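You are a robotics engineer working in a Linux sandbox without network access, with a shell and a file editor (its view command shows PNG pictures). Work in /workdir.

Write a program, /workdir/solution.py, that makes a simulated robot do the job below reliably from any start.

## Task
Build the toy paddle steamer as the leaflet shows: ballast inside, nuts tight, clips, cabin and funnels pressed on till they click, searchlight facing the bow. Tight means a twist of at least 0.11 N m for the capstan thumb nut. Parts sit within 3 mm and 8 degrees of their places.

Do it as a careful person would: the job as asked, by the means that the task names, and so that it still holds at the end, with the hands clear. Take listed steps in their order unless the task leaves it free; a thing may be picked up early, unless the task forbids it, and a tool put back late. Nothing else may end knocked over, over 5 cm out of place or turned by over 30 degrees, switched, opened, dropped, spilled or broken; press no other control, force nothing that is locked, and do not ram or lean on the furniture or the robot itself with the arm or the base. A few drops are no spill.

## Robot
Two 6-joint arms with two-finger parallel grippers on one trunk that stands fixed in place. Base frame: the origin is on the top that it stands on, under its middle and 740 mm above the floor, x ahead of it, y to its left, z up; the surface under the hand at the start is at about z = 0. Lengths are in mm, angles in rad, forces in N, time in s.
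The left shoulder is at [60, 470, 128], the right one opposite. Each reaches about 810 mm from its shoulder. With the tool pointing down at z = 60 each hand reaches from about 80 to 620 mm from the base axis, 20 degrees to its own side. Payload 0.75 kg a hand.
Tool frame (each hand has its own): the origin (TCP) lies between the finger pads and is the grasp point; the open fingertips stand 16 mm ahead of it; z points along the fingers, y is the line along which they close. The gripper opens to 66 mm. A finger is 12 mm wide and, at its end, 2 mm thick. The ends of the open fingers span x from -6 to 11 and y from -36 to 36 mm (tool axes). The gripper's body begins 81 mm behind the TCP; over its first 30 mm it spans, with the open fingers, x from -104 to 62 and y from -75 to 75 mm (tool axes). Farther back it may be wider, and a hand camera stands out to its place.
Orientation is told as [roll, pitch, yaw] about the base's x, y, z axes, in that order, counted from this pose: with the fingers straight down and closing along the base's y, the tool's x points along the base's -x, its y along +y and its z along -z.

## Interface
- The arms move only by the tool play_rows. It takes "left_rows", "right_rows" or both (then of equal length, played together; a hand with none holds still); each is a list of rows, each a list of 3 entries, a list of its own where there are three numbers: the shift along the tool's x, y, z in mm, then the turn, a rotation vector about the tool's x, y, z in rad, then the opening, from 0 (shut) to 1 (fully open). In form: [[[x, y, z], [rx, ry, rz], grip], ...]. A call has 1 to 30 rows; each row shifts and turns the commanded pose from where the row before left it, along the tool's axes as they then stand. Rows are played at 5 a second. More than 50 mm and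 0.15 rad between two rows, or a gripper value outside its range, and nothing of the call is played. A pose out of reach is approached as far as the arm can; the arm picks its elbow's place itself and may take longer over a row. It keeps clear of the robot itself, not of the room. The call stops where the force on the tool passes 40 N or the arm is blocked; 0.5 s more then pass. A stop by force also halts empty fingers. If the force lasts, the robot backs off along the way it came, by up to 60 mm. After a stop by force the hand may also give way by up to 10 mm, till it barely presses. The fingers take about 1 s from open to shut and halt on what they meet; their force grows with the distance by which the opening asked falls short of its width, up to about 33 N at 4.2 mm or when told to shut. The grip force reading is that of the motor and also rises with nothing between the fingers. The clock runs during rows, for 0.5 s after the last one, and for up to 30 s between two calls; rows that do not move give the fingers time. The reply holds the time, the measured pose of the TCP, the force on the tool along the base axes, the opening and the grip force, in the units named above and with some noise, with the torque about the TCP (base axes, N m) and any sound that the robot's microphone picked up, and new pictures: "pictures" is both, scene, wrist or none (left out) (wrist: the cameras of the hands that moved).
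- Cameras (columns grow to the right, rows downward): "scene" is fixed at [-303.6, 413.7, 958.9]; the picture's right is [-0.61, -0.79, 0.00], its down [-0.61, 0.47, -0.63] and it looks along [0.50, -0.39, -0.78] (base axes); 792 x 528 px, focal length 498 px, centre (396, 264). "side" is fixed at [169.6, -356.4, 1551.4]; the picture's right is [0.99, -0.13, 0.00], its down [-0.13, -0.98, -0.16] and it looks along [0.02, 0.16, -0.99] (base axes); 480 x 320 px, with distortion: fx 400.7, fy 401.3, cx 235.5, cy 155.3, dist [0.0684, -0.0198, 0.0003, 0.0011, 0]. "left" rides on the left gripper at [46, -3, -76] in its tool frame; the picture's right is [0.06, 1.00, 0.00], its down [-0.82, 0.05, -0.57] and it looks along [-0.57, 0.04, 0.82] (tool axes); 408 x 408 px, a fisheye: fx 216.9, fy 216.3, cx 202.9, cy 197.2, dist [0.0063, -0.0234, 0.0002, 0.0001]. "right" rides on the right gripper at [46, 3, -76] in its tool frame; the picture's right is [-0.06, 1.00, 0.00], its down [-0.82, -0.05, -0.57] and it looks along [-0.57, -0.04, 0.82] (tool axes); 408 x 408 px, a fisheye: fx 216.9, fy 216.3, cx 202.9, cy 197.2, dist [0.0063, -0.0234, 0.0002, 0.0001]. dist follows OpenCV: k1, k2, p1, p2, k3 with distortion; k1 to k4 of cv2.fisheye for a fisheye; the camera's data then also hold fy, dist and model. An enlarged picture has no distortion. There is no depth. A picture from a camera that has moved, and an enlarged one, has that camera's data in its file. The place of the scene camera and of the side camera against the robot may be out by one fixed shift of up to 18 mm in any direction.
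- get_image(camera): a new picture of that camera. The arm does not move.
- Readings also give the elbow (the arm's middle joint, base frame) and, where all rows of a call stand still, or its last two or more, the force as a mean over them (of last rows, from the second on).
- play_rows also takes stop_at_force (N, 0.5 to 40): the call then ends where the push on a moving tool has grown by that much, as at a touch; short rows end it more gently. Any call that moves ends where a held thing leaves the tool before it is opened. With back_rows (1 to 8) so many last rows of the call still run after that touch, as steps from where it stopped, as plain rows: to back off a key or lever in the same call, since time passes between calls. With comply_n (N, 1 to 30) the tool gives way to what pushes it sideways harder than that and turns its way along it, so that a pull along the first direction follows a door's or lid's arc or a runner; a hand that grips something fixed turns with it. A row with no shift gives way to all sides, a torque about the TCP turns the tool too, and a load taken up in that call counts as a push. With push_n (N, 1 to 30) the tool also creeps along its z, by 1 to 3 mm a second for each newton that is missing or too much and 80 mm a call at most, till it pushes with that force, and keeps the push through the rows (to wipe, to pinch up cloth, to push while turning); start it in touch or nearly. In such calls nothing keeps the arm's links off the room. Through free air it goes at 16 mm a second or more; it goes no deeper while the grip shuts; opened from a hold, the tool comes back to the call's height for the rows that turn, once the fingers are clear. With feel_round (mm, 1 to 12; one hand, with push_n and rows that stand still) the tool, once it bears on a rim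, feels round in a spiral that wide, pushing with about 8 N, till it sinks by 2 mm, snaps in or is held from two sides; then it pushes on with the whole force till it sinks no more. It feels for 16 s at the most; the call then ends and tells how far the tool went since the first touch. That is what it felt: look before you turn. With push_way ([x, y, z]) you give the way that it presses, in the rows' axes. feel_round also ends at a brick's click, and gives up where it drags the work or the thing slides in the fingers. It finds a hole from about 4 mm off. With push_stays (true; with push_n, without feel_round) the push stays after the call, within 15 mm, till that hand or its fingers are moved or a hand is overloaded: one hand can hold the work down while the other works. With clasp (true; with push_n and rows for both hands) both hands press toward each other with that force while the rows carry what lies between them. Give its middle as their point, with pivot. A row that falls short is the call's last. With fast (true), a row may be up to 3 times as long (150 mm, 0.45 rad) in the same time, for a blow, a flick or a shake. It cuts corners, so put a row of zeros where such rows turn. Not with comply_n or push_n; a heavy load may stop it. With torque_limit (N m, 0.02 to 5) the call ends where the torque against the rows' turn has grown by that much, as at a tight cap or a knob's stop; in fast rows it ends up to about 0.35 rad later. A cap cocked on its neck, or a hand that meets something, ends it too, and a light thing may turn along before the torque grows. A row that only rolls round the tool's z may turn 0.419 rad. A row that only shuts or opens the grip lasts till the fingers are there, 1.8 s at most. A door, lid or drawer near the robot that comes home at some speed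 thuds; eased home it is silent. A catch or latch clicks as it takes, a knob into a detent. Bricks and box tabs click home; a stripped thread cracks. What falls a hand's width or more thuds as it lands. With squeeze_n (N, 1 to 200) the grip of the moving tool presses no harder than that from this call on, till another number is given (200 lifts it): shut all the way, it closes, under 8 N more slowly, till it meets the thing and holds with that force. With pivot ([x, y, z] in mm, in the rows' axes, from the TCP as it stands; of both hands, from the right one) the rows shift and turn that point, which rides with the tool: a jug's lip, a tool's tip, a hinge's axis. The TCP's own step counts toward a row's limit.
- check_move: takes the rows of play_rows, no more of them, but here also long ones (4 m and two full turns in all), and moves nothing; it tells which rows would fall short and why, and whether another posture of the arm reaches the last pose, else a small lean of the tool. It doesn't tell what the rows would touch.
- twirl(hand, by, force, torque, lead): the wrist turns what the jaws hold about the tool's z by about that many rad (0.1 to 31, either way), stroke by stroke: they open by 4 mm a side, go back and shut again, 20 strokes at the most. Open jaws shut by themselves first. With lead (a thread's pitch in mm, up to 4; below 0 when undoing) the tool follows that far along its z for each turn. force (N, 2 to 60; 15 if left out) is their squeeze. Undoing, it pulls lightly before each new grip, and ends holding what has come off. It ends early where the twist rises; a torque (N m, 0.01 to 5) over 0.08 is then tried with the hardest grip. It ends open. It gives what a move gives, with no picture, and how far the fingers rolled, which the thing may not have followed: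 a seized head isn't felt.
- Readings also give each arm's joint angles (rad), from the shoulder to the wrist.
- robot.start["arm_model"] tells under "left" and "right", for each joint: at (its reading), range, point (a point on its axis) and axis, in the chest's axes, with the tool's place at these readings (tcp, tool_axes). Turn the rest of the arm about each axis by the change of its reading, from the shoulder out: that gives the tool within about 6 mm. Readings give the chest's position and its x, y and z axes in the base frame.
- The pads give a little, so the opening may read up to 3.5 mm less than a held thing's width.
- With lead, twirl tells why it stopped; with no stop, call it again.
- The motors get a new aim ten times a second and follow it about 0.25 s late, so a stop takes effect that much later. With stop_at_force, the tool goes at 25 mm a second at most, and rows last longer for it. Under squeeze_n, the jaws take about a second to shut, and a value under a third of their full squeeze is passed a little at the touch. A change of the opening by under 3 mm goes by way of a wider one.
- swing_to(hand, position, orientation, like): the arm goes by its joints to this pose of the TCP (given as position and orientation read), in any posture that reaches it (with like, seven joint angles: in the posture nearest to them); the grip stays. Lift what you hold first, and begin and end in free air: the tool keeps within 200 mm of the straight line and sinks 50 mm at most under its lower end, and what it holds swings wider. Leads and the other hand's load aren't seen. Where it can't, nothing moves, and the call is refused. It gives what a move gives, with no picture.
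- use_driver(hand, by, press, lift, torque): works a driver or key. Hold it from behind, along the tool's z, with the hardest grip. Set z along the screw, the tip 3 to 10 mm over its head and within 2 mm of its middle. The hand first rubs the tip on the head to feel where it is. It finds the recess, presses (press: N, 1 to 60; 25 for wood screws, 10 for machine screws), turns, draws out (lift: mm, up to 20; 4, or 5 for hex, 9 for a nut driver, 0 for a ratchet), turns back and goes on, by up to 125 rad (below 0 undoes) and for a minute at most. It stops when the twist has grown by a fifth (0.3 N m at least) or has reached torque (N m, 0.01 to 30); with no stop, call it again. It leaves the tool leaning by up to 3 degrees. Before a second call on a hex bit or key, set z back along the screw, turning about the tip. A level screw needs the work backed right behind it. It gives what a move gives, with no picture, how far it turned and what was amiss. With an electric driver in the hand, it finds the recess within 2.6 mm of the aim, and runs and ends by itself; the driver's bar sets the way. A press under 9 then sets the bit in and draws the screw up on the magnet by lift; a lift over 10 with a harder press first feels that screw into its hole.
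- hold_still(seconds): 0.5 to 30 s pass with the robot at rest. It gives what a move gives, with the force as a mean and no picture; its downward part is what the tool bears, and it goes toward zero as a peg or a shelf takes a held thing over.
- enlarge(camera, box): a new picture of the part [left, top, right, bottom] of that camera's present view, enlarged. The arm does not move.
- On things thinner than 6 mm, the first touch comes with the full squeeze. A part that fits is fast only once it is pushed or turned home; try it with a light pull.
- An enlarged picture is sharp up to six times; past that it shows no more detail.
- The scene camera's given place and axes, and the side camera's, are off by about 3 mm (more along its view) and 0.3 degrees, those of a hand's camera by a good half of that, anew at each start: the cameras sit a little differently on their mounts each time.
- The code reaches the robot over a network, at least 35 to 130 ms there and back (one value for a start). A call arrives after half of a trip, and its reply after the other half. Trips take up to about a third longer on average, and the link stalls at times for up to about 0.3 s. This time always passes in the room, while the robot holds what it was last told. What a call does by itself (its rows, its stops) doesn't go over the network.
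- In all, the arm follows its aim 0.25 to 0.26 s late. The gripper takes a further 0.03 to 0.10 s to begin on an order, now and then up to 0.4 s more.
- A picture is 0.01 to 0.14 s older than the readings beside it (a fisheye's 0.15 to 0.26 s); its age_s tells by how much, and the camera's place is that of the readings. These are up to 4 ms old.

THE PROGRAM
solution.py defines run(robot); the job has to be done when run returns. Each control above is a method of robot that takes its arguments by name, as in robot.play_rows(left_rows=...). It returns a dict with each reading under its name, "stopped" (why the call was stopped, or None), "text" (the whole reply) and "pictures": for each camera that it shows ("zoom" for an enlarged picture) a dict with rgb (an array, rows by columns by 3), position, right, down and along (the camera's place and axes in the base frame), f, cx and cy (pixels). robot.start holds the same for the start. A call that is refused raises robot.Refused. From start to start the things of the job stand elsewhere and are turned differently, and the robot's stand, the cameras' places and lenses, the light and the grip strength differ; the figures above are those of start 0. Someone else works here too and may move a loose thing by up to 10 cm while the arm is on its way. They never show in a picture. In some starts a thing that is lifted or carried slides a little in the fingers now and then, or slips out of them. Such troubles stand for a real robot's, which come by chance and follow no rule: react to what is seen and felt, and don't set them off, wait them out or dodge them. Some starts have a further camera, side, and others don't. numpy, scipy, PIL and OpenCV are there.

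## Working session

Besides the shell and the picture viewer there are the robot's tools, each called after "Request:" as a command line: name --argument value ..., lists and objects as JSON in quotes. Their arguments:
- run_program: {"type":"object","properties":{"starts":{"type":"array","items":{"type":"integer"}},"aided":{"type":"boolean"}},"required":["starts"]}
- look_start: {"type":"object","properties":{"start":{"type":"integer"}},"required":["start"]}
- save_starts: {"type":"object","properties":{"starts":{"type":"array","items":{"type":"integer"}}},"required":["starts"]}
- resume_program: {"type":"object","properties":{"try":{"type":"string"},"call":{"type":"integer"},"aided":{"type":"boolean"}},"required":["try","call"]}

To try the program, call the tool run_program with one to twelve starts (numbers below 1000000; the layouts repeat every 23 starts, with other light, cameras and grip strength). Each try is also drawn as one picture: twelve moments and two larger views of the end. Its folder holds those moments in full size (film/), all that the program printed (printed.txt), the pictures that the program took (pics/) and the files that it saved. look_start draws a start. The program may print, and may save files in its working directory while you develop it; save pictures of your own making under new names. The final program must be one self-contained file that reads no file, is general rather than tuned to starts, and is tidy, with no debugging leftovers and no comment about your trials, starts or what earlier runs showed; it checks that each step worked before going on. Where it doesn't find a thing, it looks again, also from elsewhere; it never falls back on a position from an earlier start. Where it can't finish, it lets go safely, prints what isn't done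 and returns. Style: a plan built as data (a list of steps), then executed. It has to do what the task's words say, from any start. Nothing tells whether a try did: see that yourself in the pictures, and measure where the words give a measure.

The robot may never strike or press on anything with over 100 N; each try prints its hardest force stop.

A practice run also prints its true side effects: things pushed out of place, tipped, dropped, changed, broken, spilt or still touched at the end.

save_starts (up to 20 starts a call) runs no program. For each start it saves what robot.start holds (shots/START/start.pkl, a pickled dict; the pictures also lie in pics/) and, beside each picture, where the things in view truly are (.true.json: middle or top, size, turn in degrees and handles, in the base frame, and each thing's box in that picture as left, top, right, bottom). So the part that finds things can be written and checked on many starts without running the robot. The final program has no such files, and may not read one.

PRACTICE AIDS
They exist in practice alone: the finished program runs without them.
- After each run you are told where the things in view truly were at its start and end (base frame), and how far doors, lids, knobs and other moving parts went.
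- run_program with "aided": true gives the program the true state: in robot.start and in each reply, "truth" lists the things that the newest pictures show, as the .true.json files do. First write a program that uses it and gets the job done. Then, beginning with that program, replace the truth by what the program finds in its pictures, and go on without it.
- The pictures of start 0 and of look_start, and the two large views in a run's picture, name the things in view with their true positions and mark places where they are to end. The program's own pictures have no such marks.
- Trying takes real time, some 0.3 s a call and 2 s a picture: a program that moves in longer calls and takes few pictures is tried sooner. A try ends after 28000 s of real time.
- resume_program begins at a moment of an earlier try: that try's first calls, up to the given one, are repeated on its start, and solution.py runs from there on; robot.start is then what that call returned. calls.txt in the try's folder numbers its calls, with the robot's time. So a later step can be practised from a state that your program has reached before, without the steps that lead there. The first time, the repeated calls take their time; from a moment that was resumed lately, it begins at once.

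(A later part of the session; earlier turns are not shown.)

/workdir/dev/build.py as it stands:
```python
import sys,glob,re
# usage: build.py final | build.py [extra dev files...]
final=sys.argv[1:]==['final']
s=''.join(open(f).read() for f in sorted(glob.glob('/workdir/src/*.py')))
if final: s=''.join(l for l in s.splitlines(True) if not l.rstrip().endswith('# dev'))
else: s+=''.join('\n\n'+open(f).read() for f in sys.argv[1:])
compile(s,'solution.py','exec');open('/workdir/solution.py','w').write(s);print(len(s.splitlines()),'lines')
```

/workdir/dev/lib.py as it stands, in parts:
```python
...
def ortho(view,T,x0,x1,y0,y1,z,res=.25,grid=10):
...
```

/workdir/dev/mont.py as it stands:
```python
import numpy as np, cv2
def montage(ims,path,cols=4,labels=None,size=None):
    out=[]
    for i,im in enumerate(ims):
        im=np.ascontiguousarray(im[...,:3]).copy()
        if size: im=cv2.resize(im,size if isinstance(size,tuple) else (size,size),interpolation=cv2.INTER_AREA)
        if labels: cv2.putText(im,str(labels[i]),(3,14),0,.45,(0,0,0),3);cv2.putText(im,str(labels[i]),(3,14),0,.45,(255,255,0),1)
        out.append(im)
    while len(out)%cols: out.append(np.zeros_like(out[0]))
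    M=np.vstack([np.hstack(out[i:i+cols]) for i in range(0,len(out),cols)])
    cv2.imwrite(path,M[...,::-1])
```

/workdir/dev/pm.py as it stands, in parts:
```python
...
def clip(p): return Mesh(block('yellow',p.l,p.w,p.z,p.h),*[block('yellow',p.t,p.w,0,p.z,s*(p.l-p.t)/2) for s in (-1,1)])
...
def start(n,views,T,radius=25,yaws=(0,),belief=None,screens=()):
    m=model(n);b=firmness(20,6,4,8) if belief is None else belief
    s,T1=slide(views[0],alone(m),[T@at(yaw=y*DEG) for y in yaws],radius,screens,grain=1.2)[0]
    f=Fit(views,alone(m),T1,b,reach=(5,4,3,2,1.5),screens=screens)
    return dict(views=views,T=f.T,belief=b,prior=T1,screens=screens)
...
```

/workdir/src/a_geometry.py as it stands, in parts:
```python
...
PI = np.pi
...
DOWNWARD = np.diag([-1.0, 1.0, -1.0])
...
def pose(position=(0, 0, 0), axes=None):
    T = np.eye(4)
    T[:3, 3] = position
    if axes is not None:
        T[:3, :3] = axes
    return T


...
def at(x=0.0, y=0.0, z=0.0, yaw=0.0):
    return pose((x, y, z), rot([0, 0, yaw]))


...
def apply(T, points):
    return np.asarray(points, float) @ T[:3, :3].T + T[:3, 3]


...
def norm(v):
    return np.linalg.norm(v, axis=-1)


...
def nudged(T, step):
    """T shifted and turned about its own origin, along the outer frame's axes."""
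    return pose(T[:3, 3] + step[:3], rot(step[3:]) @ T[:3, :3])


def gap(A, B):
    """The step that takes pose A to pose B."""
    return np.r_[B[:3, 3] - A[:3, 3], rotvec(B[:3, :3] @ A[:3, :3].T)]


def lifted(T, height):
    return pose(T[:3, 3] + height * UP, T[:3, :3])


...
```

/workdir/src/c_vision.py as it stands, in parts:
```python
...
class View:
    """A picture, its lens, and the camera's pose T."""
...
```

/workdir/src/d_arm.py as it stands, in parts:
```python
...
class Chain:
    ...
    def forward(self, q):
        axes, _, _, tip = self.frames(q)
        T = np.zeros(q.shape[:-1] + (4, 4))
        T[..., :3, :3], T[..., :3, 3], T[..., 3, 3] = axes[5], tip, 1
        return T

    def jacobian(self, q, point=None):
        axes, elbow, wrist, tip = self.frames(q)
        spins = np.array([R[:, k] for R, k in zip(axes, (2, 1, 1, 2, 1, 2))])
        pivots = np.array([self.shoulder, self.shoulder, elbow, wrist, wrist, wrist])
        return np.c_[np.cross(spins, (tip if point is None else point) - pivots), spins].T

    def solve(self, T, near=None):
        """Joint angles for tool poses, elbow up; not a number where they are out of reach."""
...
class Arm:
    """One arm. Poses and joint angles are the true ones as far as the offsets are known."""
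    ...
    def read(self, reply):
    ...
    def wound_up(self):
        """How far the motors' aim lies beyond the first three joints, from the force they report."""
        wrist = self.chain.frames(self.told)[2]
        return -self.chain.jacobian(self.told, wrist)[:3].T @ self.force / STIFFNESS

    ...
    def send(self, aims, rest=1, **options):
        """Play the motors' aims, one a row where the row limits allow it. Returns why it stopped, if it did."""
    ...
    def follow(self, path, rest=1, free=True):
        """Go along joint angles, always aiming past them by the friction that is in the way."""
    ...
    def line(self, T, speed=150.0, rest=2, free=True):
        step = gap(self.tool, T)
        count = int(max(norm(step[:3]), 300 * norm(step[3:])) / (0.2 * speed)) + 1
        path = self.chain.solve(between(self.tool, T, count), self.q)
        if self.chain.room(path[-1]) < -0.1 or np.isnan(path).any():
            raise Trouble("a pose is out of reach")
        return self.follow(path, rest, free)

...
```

```bash
cd /workdir && cat > /tmp/t.py <<'E'
exec(open('dev/lib.py').read())
L=pickle.load(open('runs/009_start0/log.pkl','rb'));u0=L[8][2];q0=L[8][3];T0=L[8][6];j0=L[8][4]
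f=lambda v,n=3,d=0:' '.join(f'{x:{n}.{d}f}' for x in v)
for i,(tag,t,u,q,qj,w,T) in enumerate(L):
    if tag=='stair' and i%2 or i>86: continue
    g=gap(T0,T)
    print(tag[0],f((u-u0)[:1]*1000),'|',f((q-q0)*1000),'|',f((qj-j0)*1000),'|',f(g[:3],4,1),f(g[3:]*1000),'|',f(w[:3]*1000))
E
python3 /tmp/t.py
```

```text
g   0 |  -2  -3   4   2   6   0 |  -2  -5   5   0   5   0 | -0.8 -2.1  0.2  -5   5  -2 |   3  13 -13
h   0 |  -1  -3   3   1   5   0 |  -2  -3   4   0   5   0 | -0.6 -1.7  0.4  -4   4  -2 |   2  16 -11
h   0 |  -2  -2   2   1   5  -2 |  -2  -3   4   0   3   0 | -0.4 -1.6  0.4  -4   3   0 |   4  17  -9
h   0 |  -1  -2   1   1   4  -1 |  -2  -3   2   0   3   0 | -0.3 -1.3  0.5  -3   3   0 |   5  14  -9
h   0 |  -1  -0  -2   1   6  -1 |  -2  -3   2   0   3   0 | -0.2 -0.8  0.7  -3   3   0 |   4  14  -7
h   0 |  -0  -0  -2   0   4   1 |  -2  -3   0   0   1   0 | -0.1 -0.4  0.7  -1   1  -2 |   2  14   0
h   0 |  -0   0  -2   0   4   2 |  -2  -2   0   0   1   0 | -0.1 -0.3  0.6  -1   1  -2 |   3  13  -0
h   0 |  -0  -1   1  -0   0  -0 |   0  -2   0   0   0   0 |  0.0 -0.3  0.2   0   0   0 |   3  12  -1
h   0 |   0   0   0   0   0   0 |   0   0   0   0   0   0 |  0.0  0.0  0.0   0   0   0 |   2  10   0
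s   2 |   0   3  -2   1   4   0 |   0   2  -2   0   3   0 | -0.4  0.1 -0.9  -4   3   0 |   6  14  -1
s   4 |   2  10  -2  -0   8   1 |   0   9  -2   0   7   0 | -1.1 -0.5 -4.3 -14   8   0 |   5  16  10
s   6 |   5  16  -1  -1   7   3 |   3  14   0   0   7   2 | -2.3  0.1 -7.2 -20  11   2 |   4  15  11
s   8 |   5  24   8   7   7   3 |   3  23   9   7   7   2 | -4.9 -0.9 -13.3 -30  27   1 |   4  11  13
s  10 |   6  32   9   8  10   2 |   5  30  11   7   8   2 | -5.6 -1.3 -17.1 -39  33   2 |   3  10   2
s  12 |   9  36  10   9  12   3 |   9  35  11   7  12   4 | -7.6 -1.0 -19.5 -46  38   4 |   4  12  10
s  14 |  11  45  11   8  20  13 |  10  42  12   7  17  12 | -9.0 -2.2 -23.6 -61  45  -4 |   6  12  11
s  16 |  13  50  18  15  20  14 |  12  49  19  13  19  14 | -12.0 -2.6 -28.0 -68  57  -4 |   2  14   9
s  18 |  15  57  21  14  20  14 |  14  56  23  13  19  14 | -13.2 -3.2 -32.0 -78  61  -1 |   4  12   7
s  20 |  17  67  23  15  27  15 |  16  65  25  13  26  14 | -15.1 -4.4 -36.8 -93  72  -1 |   2  12  -1
s  22 |  19  69  31  21  25  16 |  17  68  32  20  24  16 | -17.7 -4.8 -39.8 -98  80  -1 |  -3  12   1
s  20 |  19  70  30  19  27  17 |  17  68  30  19  26  16 | -17.5 -5.1 -39.8 -100  80  -1 |   0   7 -11
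s  18 |  17  70  27  18  29  15 |  17  68  28  15  26  16 | -16.3 -5.3 -39.1 -100  78  -1 |  -7   1 -16
s  16 |  14  69  25  14  26  13 |  14  68  25  13  24  12 | -13.9 -5.2 -38.3 -96  72  -1 |  -1  -4 -13
s  14 |  11  69  24  11  19  10 |  10  68  25  10  19  11 | -11.4 -5.0 -38.0 -90  66  -1 |   1  -9  -2
s  12 |  10  68  14  13  21   9 |   9  66  14  10  21   9 | -10.1 -3.0 -35.0 -82  64  -1 |  -1 -13 -15
s  10 |  10  66  14   9  13   9 |   9  65  14   7  12   9 | -8.5 -2.2 -34.0 -75  54  -1 |  -5 -22   5
s   8 |   8  65   5   9  17   7 |   7  63   7   7  15   7 | -7.0 -1.4 -31.2 -71  52  -1 |  -4 -23 -17
s   6 |   5  58   6   5  11   6 |   5  56   5   3  12   5 | -4.6 -1.3 -28.1 -61  42  -2 |  -3 -25  -5
s   4 |   2  51   4   4   9   3 |   2  49   5   3   7   2 | -3.0 -1.2 -24.5 -53  36  -2 |  -2 -25  -9
s   2 |   0  40  -0   1   5   2 |   0  38   0   0   5   2 | -0.7 -0.3 -18.6 -38  24  -2 |  -8 -21  -2
s   0 |  -1  32  -1  -2   1   1 |  -2  31  -2  -4   1   0 |  0.9 -0.2 -14.5 -28  15  -2 |   1 -22  -3
s   2 |  -1  32  -2   3   3   0 |  -2  30  -2   0   1   0 |  0.3  0.2 -14.1 -26  19  -2 |   0 -15   0
s   4 |   1  31  -2   1   5   2 |   2  30  -2   0   3   2 | -0.8  0.3 -13.8 -28  18  -1 |   7  -5  13
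s   6 |   3  31   3   5   7   2 |   2  30   4   3   7   2 | -2.9 -0.5 -15.2 -33  25   0 |   1  -2  11
s   8 |   4  31   5   6  10   1 |   3  30   5   3   8   2 | -4.1 -1.2 -15.9 -37  29   2 |   0   5   8
s  10 |   8  31  11   5   9   5 |   7  30  11   3   8   4 | -6.1 -1.4 -17.5 -41  31   1 |   5  10  10
s  12 |   9  38  13  12  18   5 |   9  37  14   8  17   5 | -9.0 -2.3 -21.3 -54  45   2 |   0  11   5
s  14 |  10  42  17  12  18   5 |   9  40  18   8  15   5 | -9.7 -3.1 -23.9 -60  49   2 |   4  10   2
s  16 |  13  47  19  10  17  16 |  12  45  19   8  15  16 | -10.8 -2.9 -26.7 -66  50  -5 |   5  12  10
s  18 |  13  55  26  17  21  16 |  12  54  26  17  21  16 | -13.5 -4.6 -32.3 -80  66  -7 |   0  12  14
s  20 |  16  63  25  18  28  17 |  16  61  26  17  26  18 | -15.5 -4.9 -35.8 -92  74  -4 |   7  13   0
s  22 |  17  66  30  19  26  18 |  17  63  30  17  26  19 | -16.5 -5.3 -37.9 -95  77  -4 |   1  14  13
j   2 |   4  41   6   2   9   1 |   3  40   5   1  10   0 | -3.5 -1.6 -20.8 -48  31   2 |  -1 -22 -14
h   2 |   4  40   5   2  10   1 |   3  40   4   1  10   0 | -3.4 -1.4 -20.0 -46  30   2 |  -4 -23 -15
h   2 |   4  40   4   2  10   1 |   3  38   4   1  10   0 | -3.1 -1.1 -19.3 -44  29   2 |  -1 -21 -13
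h   2 |   4  40   2   1  11   1 |   3  38   2   1  10   0 | -2.9 -0.9 -18.8 -44  28   2 |  -2 -21 -11
j  22 |  19  68  22  21  29  20 |  19  66  23  19  28  21 | -16.9 -3.3 -37.0 -93  77  -4 |   6  10   9
h  22 |  19  68  24  21  27  20 |  19  66  25  19  28  21 | -17.1 -3.6 -37.4 -93  77  -4 |   6  12  10
h  22 |  20  68  26  21  27  20 |  19  66  25  19  28  21 | -17.5 -3.8 -38.0 -94  78  -4 |   8  11   9
h  22 |  20  69  25  20  29  21 |  19  68  26  19  28  21 | -17.7 -4.0 -38.3 -97  78  -4 |   7  11   8
j   2 |   6  52  -9   4  17   1 |   5  51  -9   1  17   2 | -3.3  1.0 -21.2 -49  34   3 |   1 -26 -18
h   2 |   6  51 -11   3  18   3 |   5  49 -10   1  17   2 | -3.1  1.2 -20.2 -48  32   2 |  -3 -23 -15
h   2 |   5  51 -13   4  18   2 |   5  49 -10   1  17   2 | -2.9  1.5 -19.8 -46  33   2 |  -4 -21 -13
h   2 |   5  50 -13   4  18   2 |   5  49 -12   1  17   2 | -2.7  1.7 -19.3 -45  31   2 |  -3 -21 -11
```

```bash
cd /workdir && cat > /tmp/t.py <<'E'
exec(open('dev/lib.py').read())
L=pickle.load(open('runs/009_start0/log.pkl','rb'));u0=L[8][2];q0=L[8][3];T0=L[8][6];j0=L[8][4]
f=lambda v,n=3,d=0:' '.join(f'{x:{n}.{d}f}' for x in v)
for i,(tag,t,u,q,qj,w,T) in enumerate(L):
    if i>74 and (i-75)%4 in(0,3): print(tag[0],t,'|',f((u-u0-q+q0)*1000),'|',f(gap(T0,T)[:3],4,1),'|',f(w[:3]*1000))
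S=[l for l in L if l[0]=='stair']
for j in range(6): print(j,f([(l[2]-u0-l[3]+q0)[j]*1000 for l in S],1))
for j in range(3): print('w',j,f([l[5][j]*1000 for l in S],1))
E
python3 /tmp/t.py
```

```text
j 103.6 |  -2 -35  -2  -0  -7   1 | -3.5 -1.6 -20.8 |  -1 -22 -14
h 107.0 |  -2 -34   2   1  -9   1 | -2.9 -0.9 -18.8 |  -2 -21 -11
j 108.0 |   3  -2  22   1  -7   2 | -16.9 -3.3 -37.0 |   6  10   9
h 111.3 |   2  -3  19   2  -7   1 | -17.7 -4.0 -38.3 |   7  11   8
j 112.4 |  -4 -46  13  -2 -15   1 | -3.3  1.0 -21.2 |   1 -26 -18
h 115.7 |  -3 -44  17  -2 -16  -0 | -2.7  1.7 -19.3 |  -3 -21 -11
j 116.8 |   7   2  19   3  -2   5 | -15.2 -4.3 -36.3 |  10  11  10
h 120.1 |   5   0  16   4  -3   6 | -15.9 -4.9 -37.6 |   7   9   6
j 121.1 |   0 -33  -5  -1  -6   4 | -3.1 -2.5 -20.7 | -10 -22 -13
h 124.5 |  -0 -31  -3   0  -5   3 | -2.7 -1.8 -19.0 |  -3 -20 -10
j 125.5 |   7   1   9   5  -2   7 | -16.1 -6.6 -39.2 |  -2  10   3
h 128.9 |   4  -1   9   6  -3   4 | -17.1 -6.5 -40.0 |   4  10   2
0 1 2 2 2 4 1 2 3 4 4 4 3 3 3 4 3 3 3 2 3 2 3 2 1 1 1 -0 2 3 3 3 2 1 0 1 0 -1 1 1 2 2 2 2 1 2 3 2 3 3 3 3 4 2 2 1 3 2 4 5 3 5 5 4 4 4 5
1 -0 3 -1 2 0 2 -1 0 1 -2 -2 -0 -4 -3 -1 -2 0 -3 -2 -7 -3 -3 -6 -10 -13 -16 -19 -21 -24 -27 -30 -32 -33 -36 -38 -41 -37 -40 -36 -39 -38 -34 -37 -32 -29 -26 -23 -19 -17 -13 -11 -7 -5 -1 0 -2 1 0 0 1 -4 -1 -1 -3 -0 0
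2 4 6 8 10 11 13 10 8 8 11 13 14 13 17 16 14 14 15 16 17 11 13 11 10 9 9 7 7 6 4 9 10 7 6 6 11 7 6 4 4 4 4 4 1 4 6 10 10 12 9 12 11 9 9 12 11 9 11 10 13 15 10 11 15 15 14
3 -0 1 3 4 4 7 0 1 2 2 3 3 6 6 1 1 3 4 5 5 7 1 -0 1 1 0 3 2 1 3 1 -1 3 1 1 -1 3 1 -0 -0 2 1 -0 2 3 -1 2 3 0 1 3 2 4 5 7 0 4 2 5 6 -1 1 2 2 3 3
4 -3 -2 -5 -4 -3 -1 -4 1 0 0 -3 -0 -5 -6 -5 -4 -2 -2 -1 -7 -2 -3 -5 -7 -8 -11 -9 -10 -6 -5 -8 -9 -5 -3 -5 -9 -4 -5 -3 -5 -6 -3 -5 -1 -2 -1 -2 -1 -2 -1 -3 -2 -2 1 -1 -6 -2 -4 0 -1 -6 -3 -5 -8 -5 -4
5 1 2 2 3 4 3 4 5 7 8 9 9 3 1 2 2 2 4 5 5 6 6 5 3 3 3 2 3 5 4 4 3 1 1 1 1 1 0 2 1 2 0 0 -1 -0 2 2 2 2 4 4 7 4 5 6 7 5 9 8 0 1 2 3 3 3 4
w 0 5 6 4 5 4 4 -3 4 1 3 3 4 1 6 1 2 0 4 5 2 2 -3 4 0 -2 -7 -1 -1 -3 1 -2 -1 0 -5 -3 -4 -1 -3 -3 -2 -0 -8 -7 1 1 0 0 7 -4 1 4 0 4 5 2 0 4 4 4 5 -1 0 1 7 3 1
w 1 10 14 9 16 11 15 14 11 12 10 9 12 9 12 13 14 12 12 13 12 11 12 7 7 3 1 -1 -4 -9 -9 -13 -13 -19 -22 -25 -23 -23 -25 -22 -25 -23 -21 -23 -22 -17 -15 -12 -5 -5 -2 1 5 7 10 12 11 10 10 11 12 10 12 13 13 12 14
w 2 -12 -1 -8 10 -0 11 2 13 11 2 -0 10 -2 11 12 9 11 7 10 -1 13 1 -3 -11 1 -16 -5 -13 -3 -2 -17 -15 -2 5 -10 -17 -2 -5 -2 -9 -9 -2 -14 -3 -0 0 -1 13 8 11 13 8 12 10 6 5 12 2 3 10 0 14 -1 0 11 13
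```

```bash
cd /workdir && sed -i 's/^SLACK = .*/SLACK = np.array([1.2, 16.0, 6.0, 1.2, 2.2, 2.0]) \/ 1000           # half of each joint'"'"'s friction band, rad/' src/d_arm.py && cat > dev/run8.py <<'E'
import pickle,time
def run(robot):
    arms={s:Arm(robot,s) for s in('left','right')};log=[]
    for s,a in arms.items():
        a.misses=[];a.home=a.chain.solve(pose((300,500 if s=='left' else -500,280),DOWNWARD));a.follow(np.linspace(a.q,a.home,14)[1:])
    rng=np.random.default_rng(int(abs(robot.start['left_position'][0])*10))
    for s,a in arms.items():
        sg=1 if s=='left' else -1
        for k in range(3):
            T=at(rng.uniform(230,330),sg*rng.uniform(-20,200),170,rng.uniform(-2,2)-sg*.8)@pose(axes=DOWNWARD)
            a.follow(np.linspace(a.q,a.chain.solve(T),14)[1:])
            for way in 'ABCDEABCDE'[k:k+5]:
                a.line(lifted(T,-15));a.line(lifted(T,-40),60)
                tip=np.array([0,0,20.]);goal=apply(a.tool,tip)+np.r_[rng.normal(0,1,2),0];E=[]
                a.send([a.aim-a.wound_up()*[0,1,.5,0,0,0]],rest=3);centre=a.aim-a.told;head=np.zeros(6)
                for n in range(9):
                    p=apply(a.tool,tip);e=goal-p;E.append(e);J=a.chain.jacobian(a.told,p)[:3];u=a.aim.copy()
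                    d=np.zeros(6);d[[0,2]]=np.linalg.solve(J[:2,[0,2]],e[:2])
                    if way=='A': u=a.chain.solve(nudged(a.chain.forward(u),np.r_[.7*e[:2],0,0,0,0]),u)
                    if way=='B': u+=.8*d
                    if way=='C':
                        u[0]+=.7*d[0];centre[2]+=.25*d[2];u[2]=a.told[2]+centre[2]+np.clip(3*d[2],-.006,.006)
                    if way=='D': u[[3,4]]+=.7*np.linalg.solve(J[:2,[3,4]],e[:2])
                    if way=='E':
                        u[0]+=.7*d[0];d[[0,4]]=np.linalg.solve(J[:2,[0,4]],e[:2]);u[4]+=.7*d[4]
                    a.send([u],rest=3)
                log.append((way,J[:2,0]/norm(J[:2,0]),np.array(E)))
        a.follow(np.linspace(a.q,a.home,14)[1:])
    pickle.dump(log,open('log.pkl','wb'))
E
python3 dev/build.py dev/run8.py
```

```text
653 lines
```

Request:
run_program --starts '[0,4]'

```text
start 0: the program ran to its end; ended at 568 s after 370 calls; force stops 0; side effects: none; picture: runs/010_start0/film.png
truly, at the start (base frame, mm): toy boat hull middle [275.0, -75.0, 29.0], turned -90.0 degrees; ballast weight middle [410.0, 42.0, 8.0], turned 124.0 degrees; paddle wheel middle [270.0, 329.0, 33.0], turned 33.0 degrees; boat deck middle [390.0, 263.0, 15.0], turned -90.0 degrees; life ring middle [200.0, -317.0, 15.0], turned -90.0 degrees; life ring middle [200.0, -381.0, 15.0], turned -90.0 degrees; wheelhouse middle [400.0, -594.0, 14.0], turned -145.0 degrees; wheelhouse roof middle [249.0, -512.0, 15.0], turned 83.0 degrees; searchlight middle [131.0, -44.0, 16.0], turned 170.0 degrees; funnel crown middle [522.0, -451.0, 7.0], turned -162.0 degrees; funnel crown middle [383.0, -176.0, 7.0], turned -23.0 degrees; mast middle [340.0, -509.0, 56.0], turned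 -90.0 degrees; lookout basket middle [540.0, -507.0, 7.0], turned 8.0 degrees; pennant middle [279.0, -422.0, 13.0], turned 176.0 degrees; bearing clip middle [297.0, 175.0, 12.0], turned 65.0 degrees; bearing clip middle [72.0, 133.0, 8.0], turned -103.0 degrees
truly, at the end (base frame, mm): toy boat hull middle [275.0, -75.0, 29.0], turned -90.0 degrees; ballast weight middle [410.0, 42.0, 8.0], turned 124.0 degrees; paddle wheel middle [270.0, 329.0, 33.0], turned 33.0 degrees; boat deck middle [390.0, 263.0, 15.0], turned -90.0 degrees; life ring middle [200.0, -317.0, 15.0], turned -90.0 degrees; life ring middle [200.0, -381.0, 15.0], turned -90.0 degrees; wheelhouse middle [400.0, -594.0, 14.0], turned -145.0 degrees; wheelhouse roof middle [249.0, -512.0, 15.0], turned 83.0 degrees; searchlight middle [131.0, -44.0, 16.0], turned 170.0 degrees; funnel crown middle [522.0, -451.0, 7.0], turned -162.0 degrees; funnel crown middle [383.0, -176.0, 7.0], turned -23.0 degrees; mast middle [340.0, -509.0, 56.0], turned -90.0 degrees; lookout basket middle [540.0, -507.0, 7.0], turned 8.0 degrees; pennant middle [279.0, -422.0, 13.0], turned 176.0 degrees; bearing clip middle [297.0, 175.0, 12.0], turned 65.0 degrees; bearing clip middle [72.0, 133.0, 8.0], turned -103.0 degrees

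start 4: the program ran to its end; ended at 562 s after 370 calls; force stops 0; side effects: none; picture: runs/010_start4/film.png
truly, at the start (base frame, mm): toy boat hull middle [269.0, -32.0, 29.0], turned -89.0 degrees; ballast weight middle [113.0, 257.0, 8.0], turned -174.0 degrees; paddle wheel middle [237.0, 388.0, 33.0], turned -90.0 degrees; boat deck middle [390.0, 313.0, 15.0], turned -90.0 degrees; life ring middle [200.0, -267.0, 15.0], turned -90.0 degrees; life ring middle [200.0, -331.0, 15.0], turned -90.0 degrees; wheelhouse middle [581.0, -370.0, 14.0], turned 54.0 degrees; wheelhouse roof middle [32.0, -313.0, 11.0], turned -4.0 degrees; searchlight middle [483.0, -415.0, 16.0], turned -70.0 degrees; funnel crown middle [430.0, -405.0, 11.0], turned -65.0 degrees; funnel crown middle [599.0, -306.0, 7.0], turned -24.0 degrees; mast middle [340.0, -459.0, 56.0], turned -90.0 degrees; lookout basket middle [140.0, -174.0, 7.0], turned 146.0 degrees; pennant middle [258.0, -538.0, 9.0], turned 118.0 degrees; bearing clip middle [270.0, 307.0, 12.0], turned -12.0 degrees; bearing clip middle [398.0, -106.0, 8.0], turned -40.0 degrees
truly, at the end (base frame, mm): toy boat hull middle [269.0, -32.0, 29.0], turned -89.0 degrees; ballast weight middle [113.0, 257.0, 8.0], turned -174.0 degrees; paddle wheel middle [237.0, 388.0, 33.0], turned -90.0 degrees; boat deck middle [390.0, 313.0, 15.0], turned -90.0 degrees; life ring middle [200.0, -267.0, 15.0], turned -90.0 degrees; life ring middle [200.0, -331.0, 15.0], turned -90.0 degrees; wheelhouse middle [581.0, -370.0, 14.0], turned 54.0 degrees; wheelhouse roof middle [32.0, -313.0, 11.0], turned -4.0 degrees; searchlight middle [483.0, -415.0, 16.0], turned -70.0 degrees; funnel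 crown middle [430.0, -405.0, 11.0], turned -65.0 degrees; funnel crown middle [599.0, -306.0, 7.0], turned -24.0 degrees; mast middle [340.0, -459.0, 56.0], turned -90.0 degrees; lookout basket middle [140.0, -174.0, 7.0], turned 146.0 degrees; pennant middle [258.0, -538.0, 9.0], turned 118.0 degrees; bearing clip middle [270.0, 307.0, 12.0], turned -12.0 degrees; bearing clip middle [398.0, -106.0, 8.0], turned -40.0 degrees
```

```bash
cd /workdir && cat > /tmp/t.py <<'E'
exec(open('dev/lib.py').read())
L=sum([pickle.load(open(f,'rb')) for f in glob.glob('runs/010_*/log.pkl')],[])
for w in 'ABCDE':
    T=np.array([E[:,:2]@t for k,t,E in L if k==w]);R=np.array([E[:,:2]@[t[1],-t[0]] for k,t,E in L if k==w]);Z=np.array([E[:,2] for k,t,E in L if k==w])
    print(w,'tan',np.sqrt((T**2).mean(0)),'rad',np.sqrt((R**2).mean(0)),'z',Z.std(0)[[0,4,8]],'best',np.median(np.hypot(T,R).min(1)).round(2))
for w in 'CE':
  for k,t,E in [l for l in L if l[0]==w][:4]: print(k,(E[:,:2]@t).round(1),(E[:,:2]@[t[1],-t[0]]).round(1))
E
python3 /tmp/t.py
```

```text
A tan [1.29 1.18 0.89 0.36 0.43 0.45 0.4  0.37 0.28] rad [1.01 0.98 0.68 0.38 0.44 0.49 0.5  0.43 0.33] z [0.49 1.25 1.  ] best 0.2
B tan [0.94 0.91 0.8  0.55 0.47 0.41 0.37 0.42 0.33] rad [1.56 1.12 0.56 0.33 0.52 0.43 0.52 0.48 0.49] z [0.45 1.84 1.75] best 0.28
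C tan [1.14 0.74 0.56 0.42 0.55 0.53 0.5  0.42 0.31] rad [1.22 1.21 0.98 0.83 0.88 0.77 0.75 0.63 0.48] z [0.4  2.39 1.61] best 0.26
D tan [0.69 0.65 0.52 0.43 0.37 0.31 0.31 0.25 0.29] rad [0.8  0.62 0.59 0.44 0.46 0.45 0.37 0.44 0.52] z [0.43 0.84 1.33] best 0.25
E tan [1.22 1.16 0.75 0.55 0.48 0.6  0.63 0.63 0.6 ] rad [0.88 0.72 0.64 0.5  0.8  0.56 0.64 0.55 0.53] z [0.17 1.2  1.55] best 0.36
C [-1.6 -1.5 -1.5 -0.9  0.7  0.7  0.7  0.6  0.6] [ 0.5 -1.6 -1.7 -1.9 -2.  -1.5 -1.1  0.4  0.5]
C [ 0.5  0.5 -0.2 -0.5 -0.6 -0.7 -0.6 -0.5  0.2] [-1.7 -1.9 -0.   0.7  0.7  0.6  0.5  0.5  0.4]
C [-0.9 -0.7 -0.7 -0.6 -0.6 -0.5 -0.3 -0.2 -0.3] [-2.4 -1.8  1.5  1.5  1.5  1.4  1.4  1.2  0.8]
C [-2.5 -1.3 -0.1 -0.1 -0.  -0.1 -0.1 -0.1 -0.2] [-1.   0.   0.3 -0.   0.   0.1  0.1  0.2  0.2]
E [-1.5 -1.5 -1.  -0.9  0.8  1.   1.   0.9  0.8] [ 0.4  0.6 -0.   0.   0.1  0.1  0.1  0.   0.1]
E [-1.9 -1.4 -1.4 -0.4  0.2  0.3  0.5  0.7  0.6] [-0.8 -0.8 -0.6 -0.2  0.2  1.4  1.3 -0.7 -0.5]
E [-0.6 -0.6 -0.5 -0.2 -0.1 -0.1  0.6  0.6  0.6] [-0.6 -0.6 -0.7 -0.7 -0.5 -0.4 -0.2  0.1  0.3]
E [-0.4 -0.4 -0.4 -0.4 -0.4 -0.2 -0.2 -0.1  0. ] [ 0.  -0.1 -0.1 -0.1  0.1  0.5  0.6  0.5  0.5]
```

```bash
cd /workdir
cat > dev/sv.py <<'E'
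exec(open('/workdir/dev/lib.py').read())
def mosaic(k,run='007'):
    L=pickle.load(open(f'/workdir/runs/{run}_start{k}/log.pkl','rb'));p=L['start']['pictures']['scene']
    big=cv2.resize(p['rgb'],None,fx=4,fy=4,interpolation=cv2.INTER_CUBIC);truth={}
    for i,j,z,t in L['tiles']:
        big[j*528:j*528+528,i*792:i*792+792]=z['rgb']
        for x in t or []: truth[(x['name'],tuple(x['centre']))]=x
    for x in L['start']['truth']: truth[(x['name'],tuple(x['centre']))]=x
    i,j,z,t=L['tiles'][0]
    return View({**z,'rgb':big,'cx':z['cx']+i*792,'cy':z['cy']+j*528}),list(truth.values()),L
E
cat > /tmp/t.py <<'E'
exec(open('dev/sv.py').read())
ims=[]
for k in (2,7):
    v,t,L=mosaic(k);print(k,len(t),[(x['name'][:7],x['centre'][:2],x['size']) for x in t if x['name'] in('cabin','funnel') or 'nut' in x['name'] or 'tray' in x['name'] or 'leaf' in x['name']],v.focal,v.centre,L['start']['pictures']['scene']['f'],set(x['name'] for x in t))
    ims.append(ortho(v,at(yaw=-PI/2),-750,750,-50,750,0,res=1,grid=50))
cv2.imwrite('pics/a.png',np.vstack(ims)[...,::-1])
E
python3 /tmp/t.py
```

```text
2 16 [] [2410. 2410.] [1583.5 1055.5] 602.5 {'life ring', 'boat deck', 'ballast weight', 'toy boat hull', 'bearing clip', 'wheelhouse roof', 'funnel crown', 'pennant', 'wheelhouse', 'paddle wheel', 'searchlight', 'lookout basket', 'mast'}
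7 16 [] [2644.4 2644.4] [1583.5 1055.5] 661.1 {'life ring', 'boat deck', 'ballast weight', 'toy boat hull', 'bearing clip', 'wheelhouse roof', 'funnel crown', 'pennant', 'wheelhouse', 'paddle wheel', 'searchlight', 'lookout basket', 'mast'}
```

View /workdir/pics/a.png

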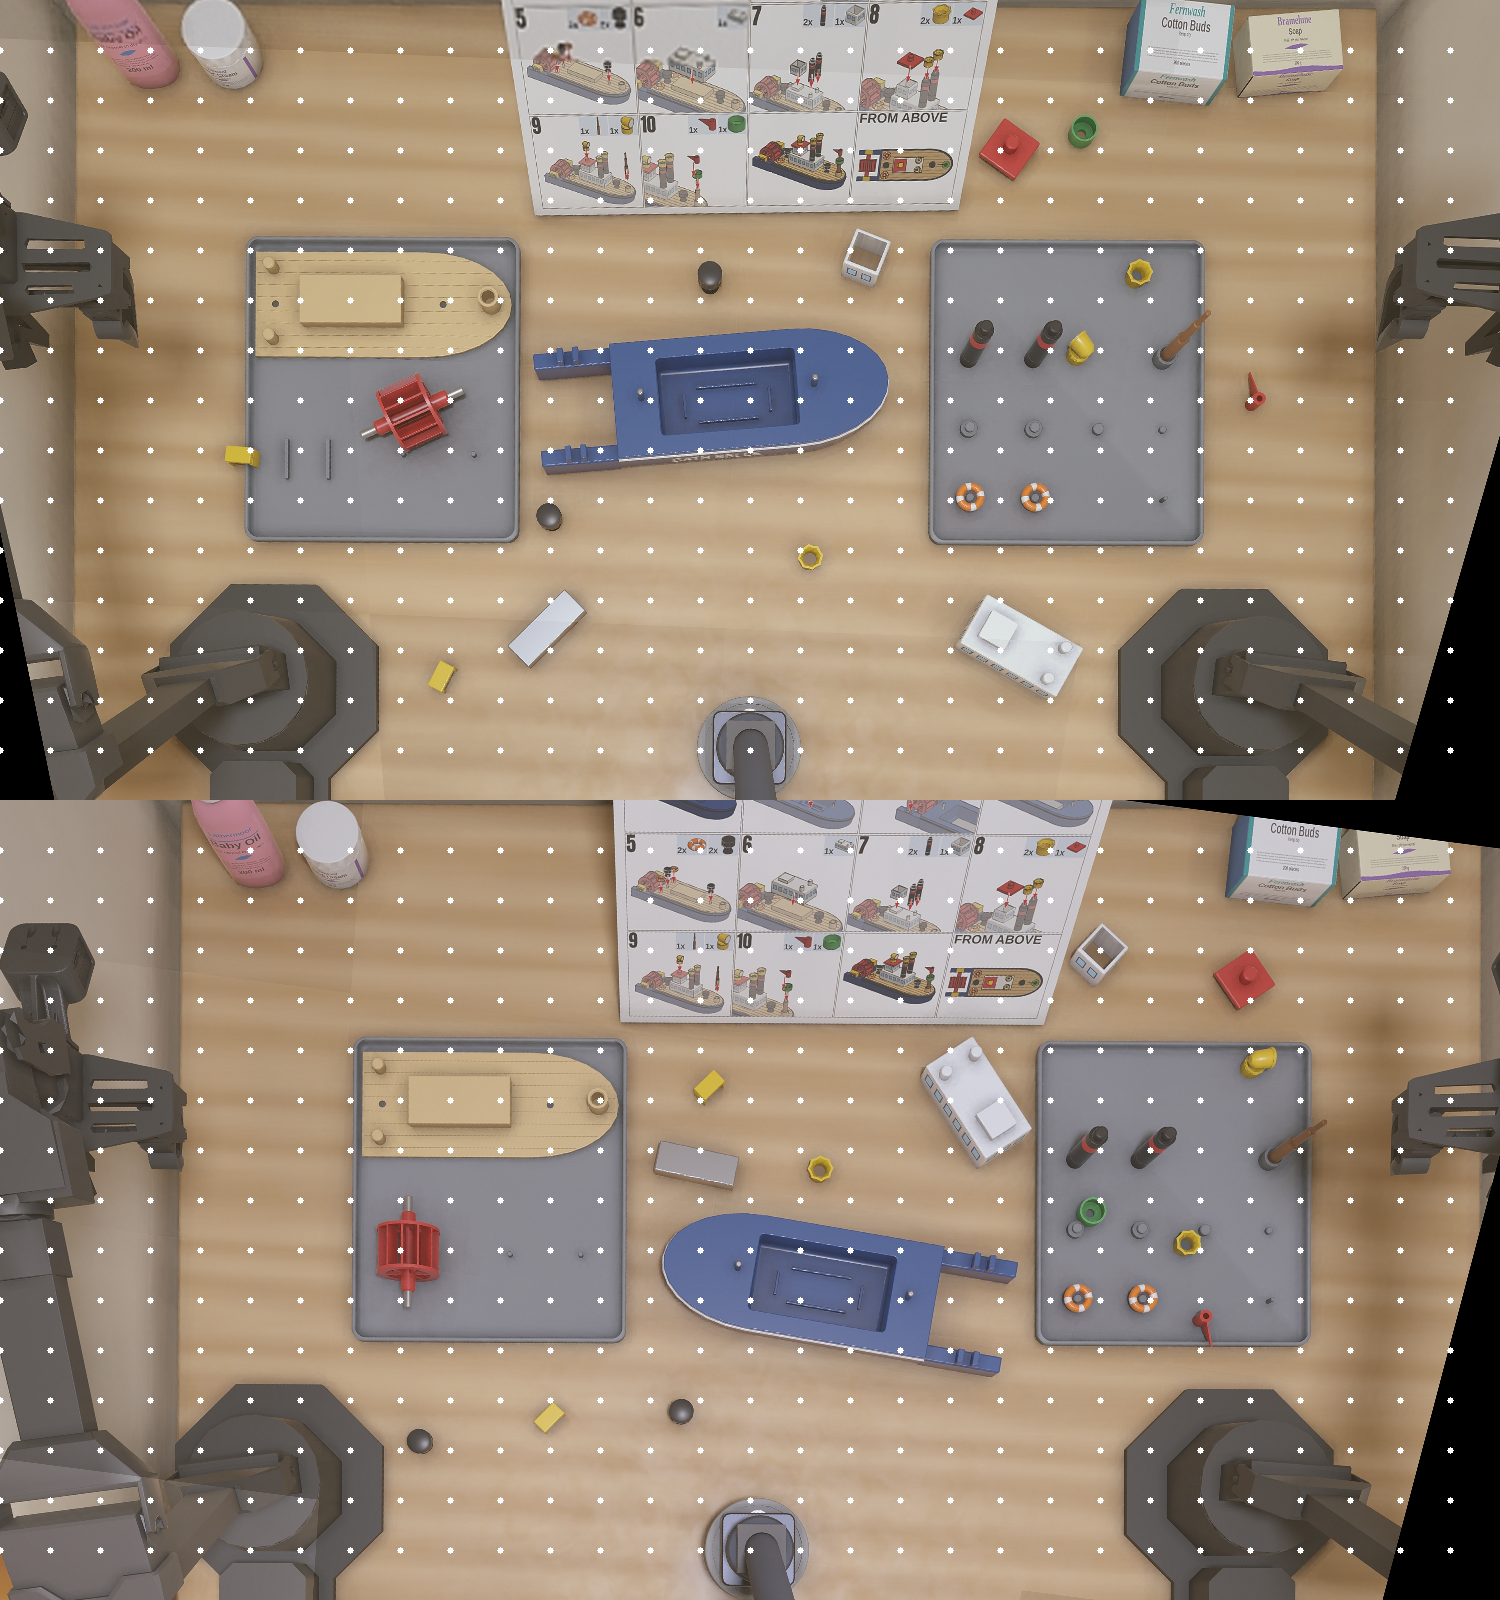

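```bash
cd /workdir && cat > /tmp/v1.py <<'E'
exec(open('dev/lib.py').read())
L=pickle.load(open(f'runs/004_start0/log.pkl','rb'))
I=[47,39,41,43,45,7,3,5,13,29,35,37]
montage([L[i][3]['rgb'] for i in I],'pics/a.png',4,[f'{i} {L[i][0]}' for i in I])
E
python3 /tmp/v1.py
```

```text
(no output)
```

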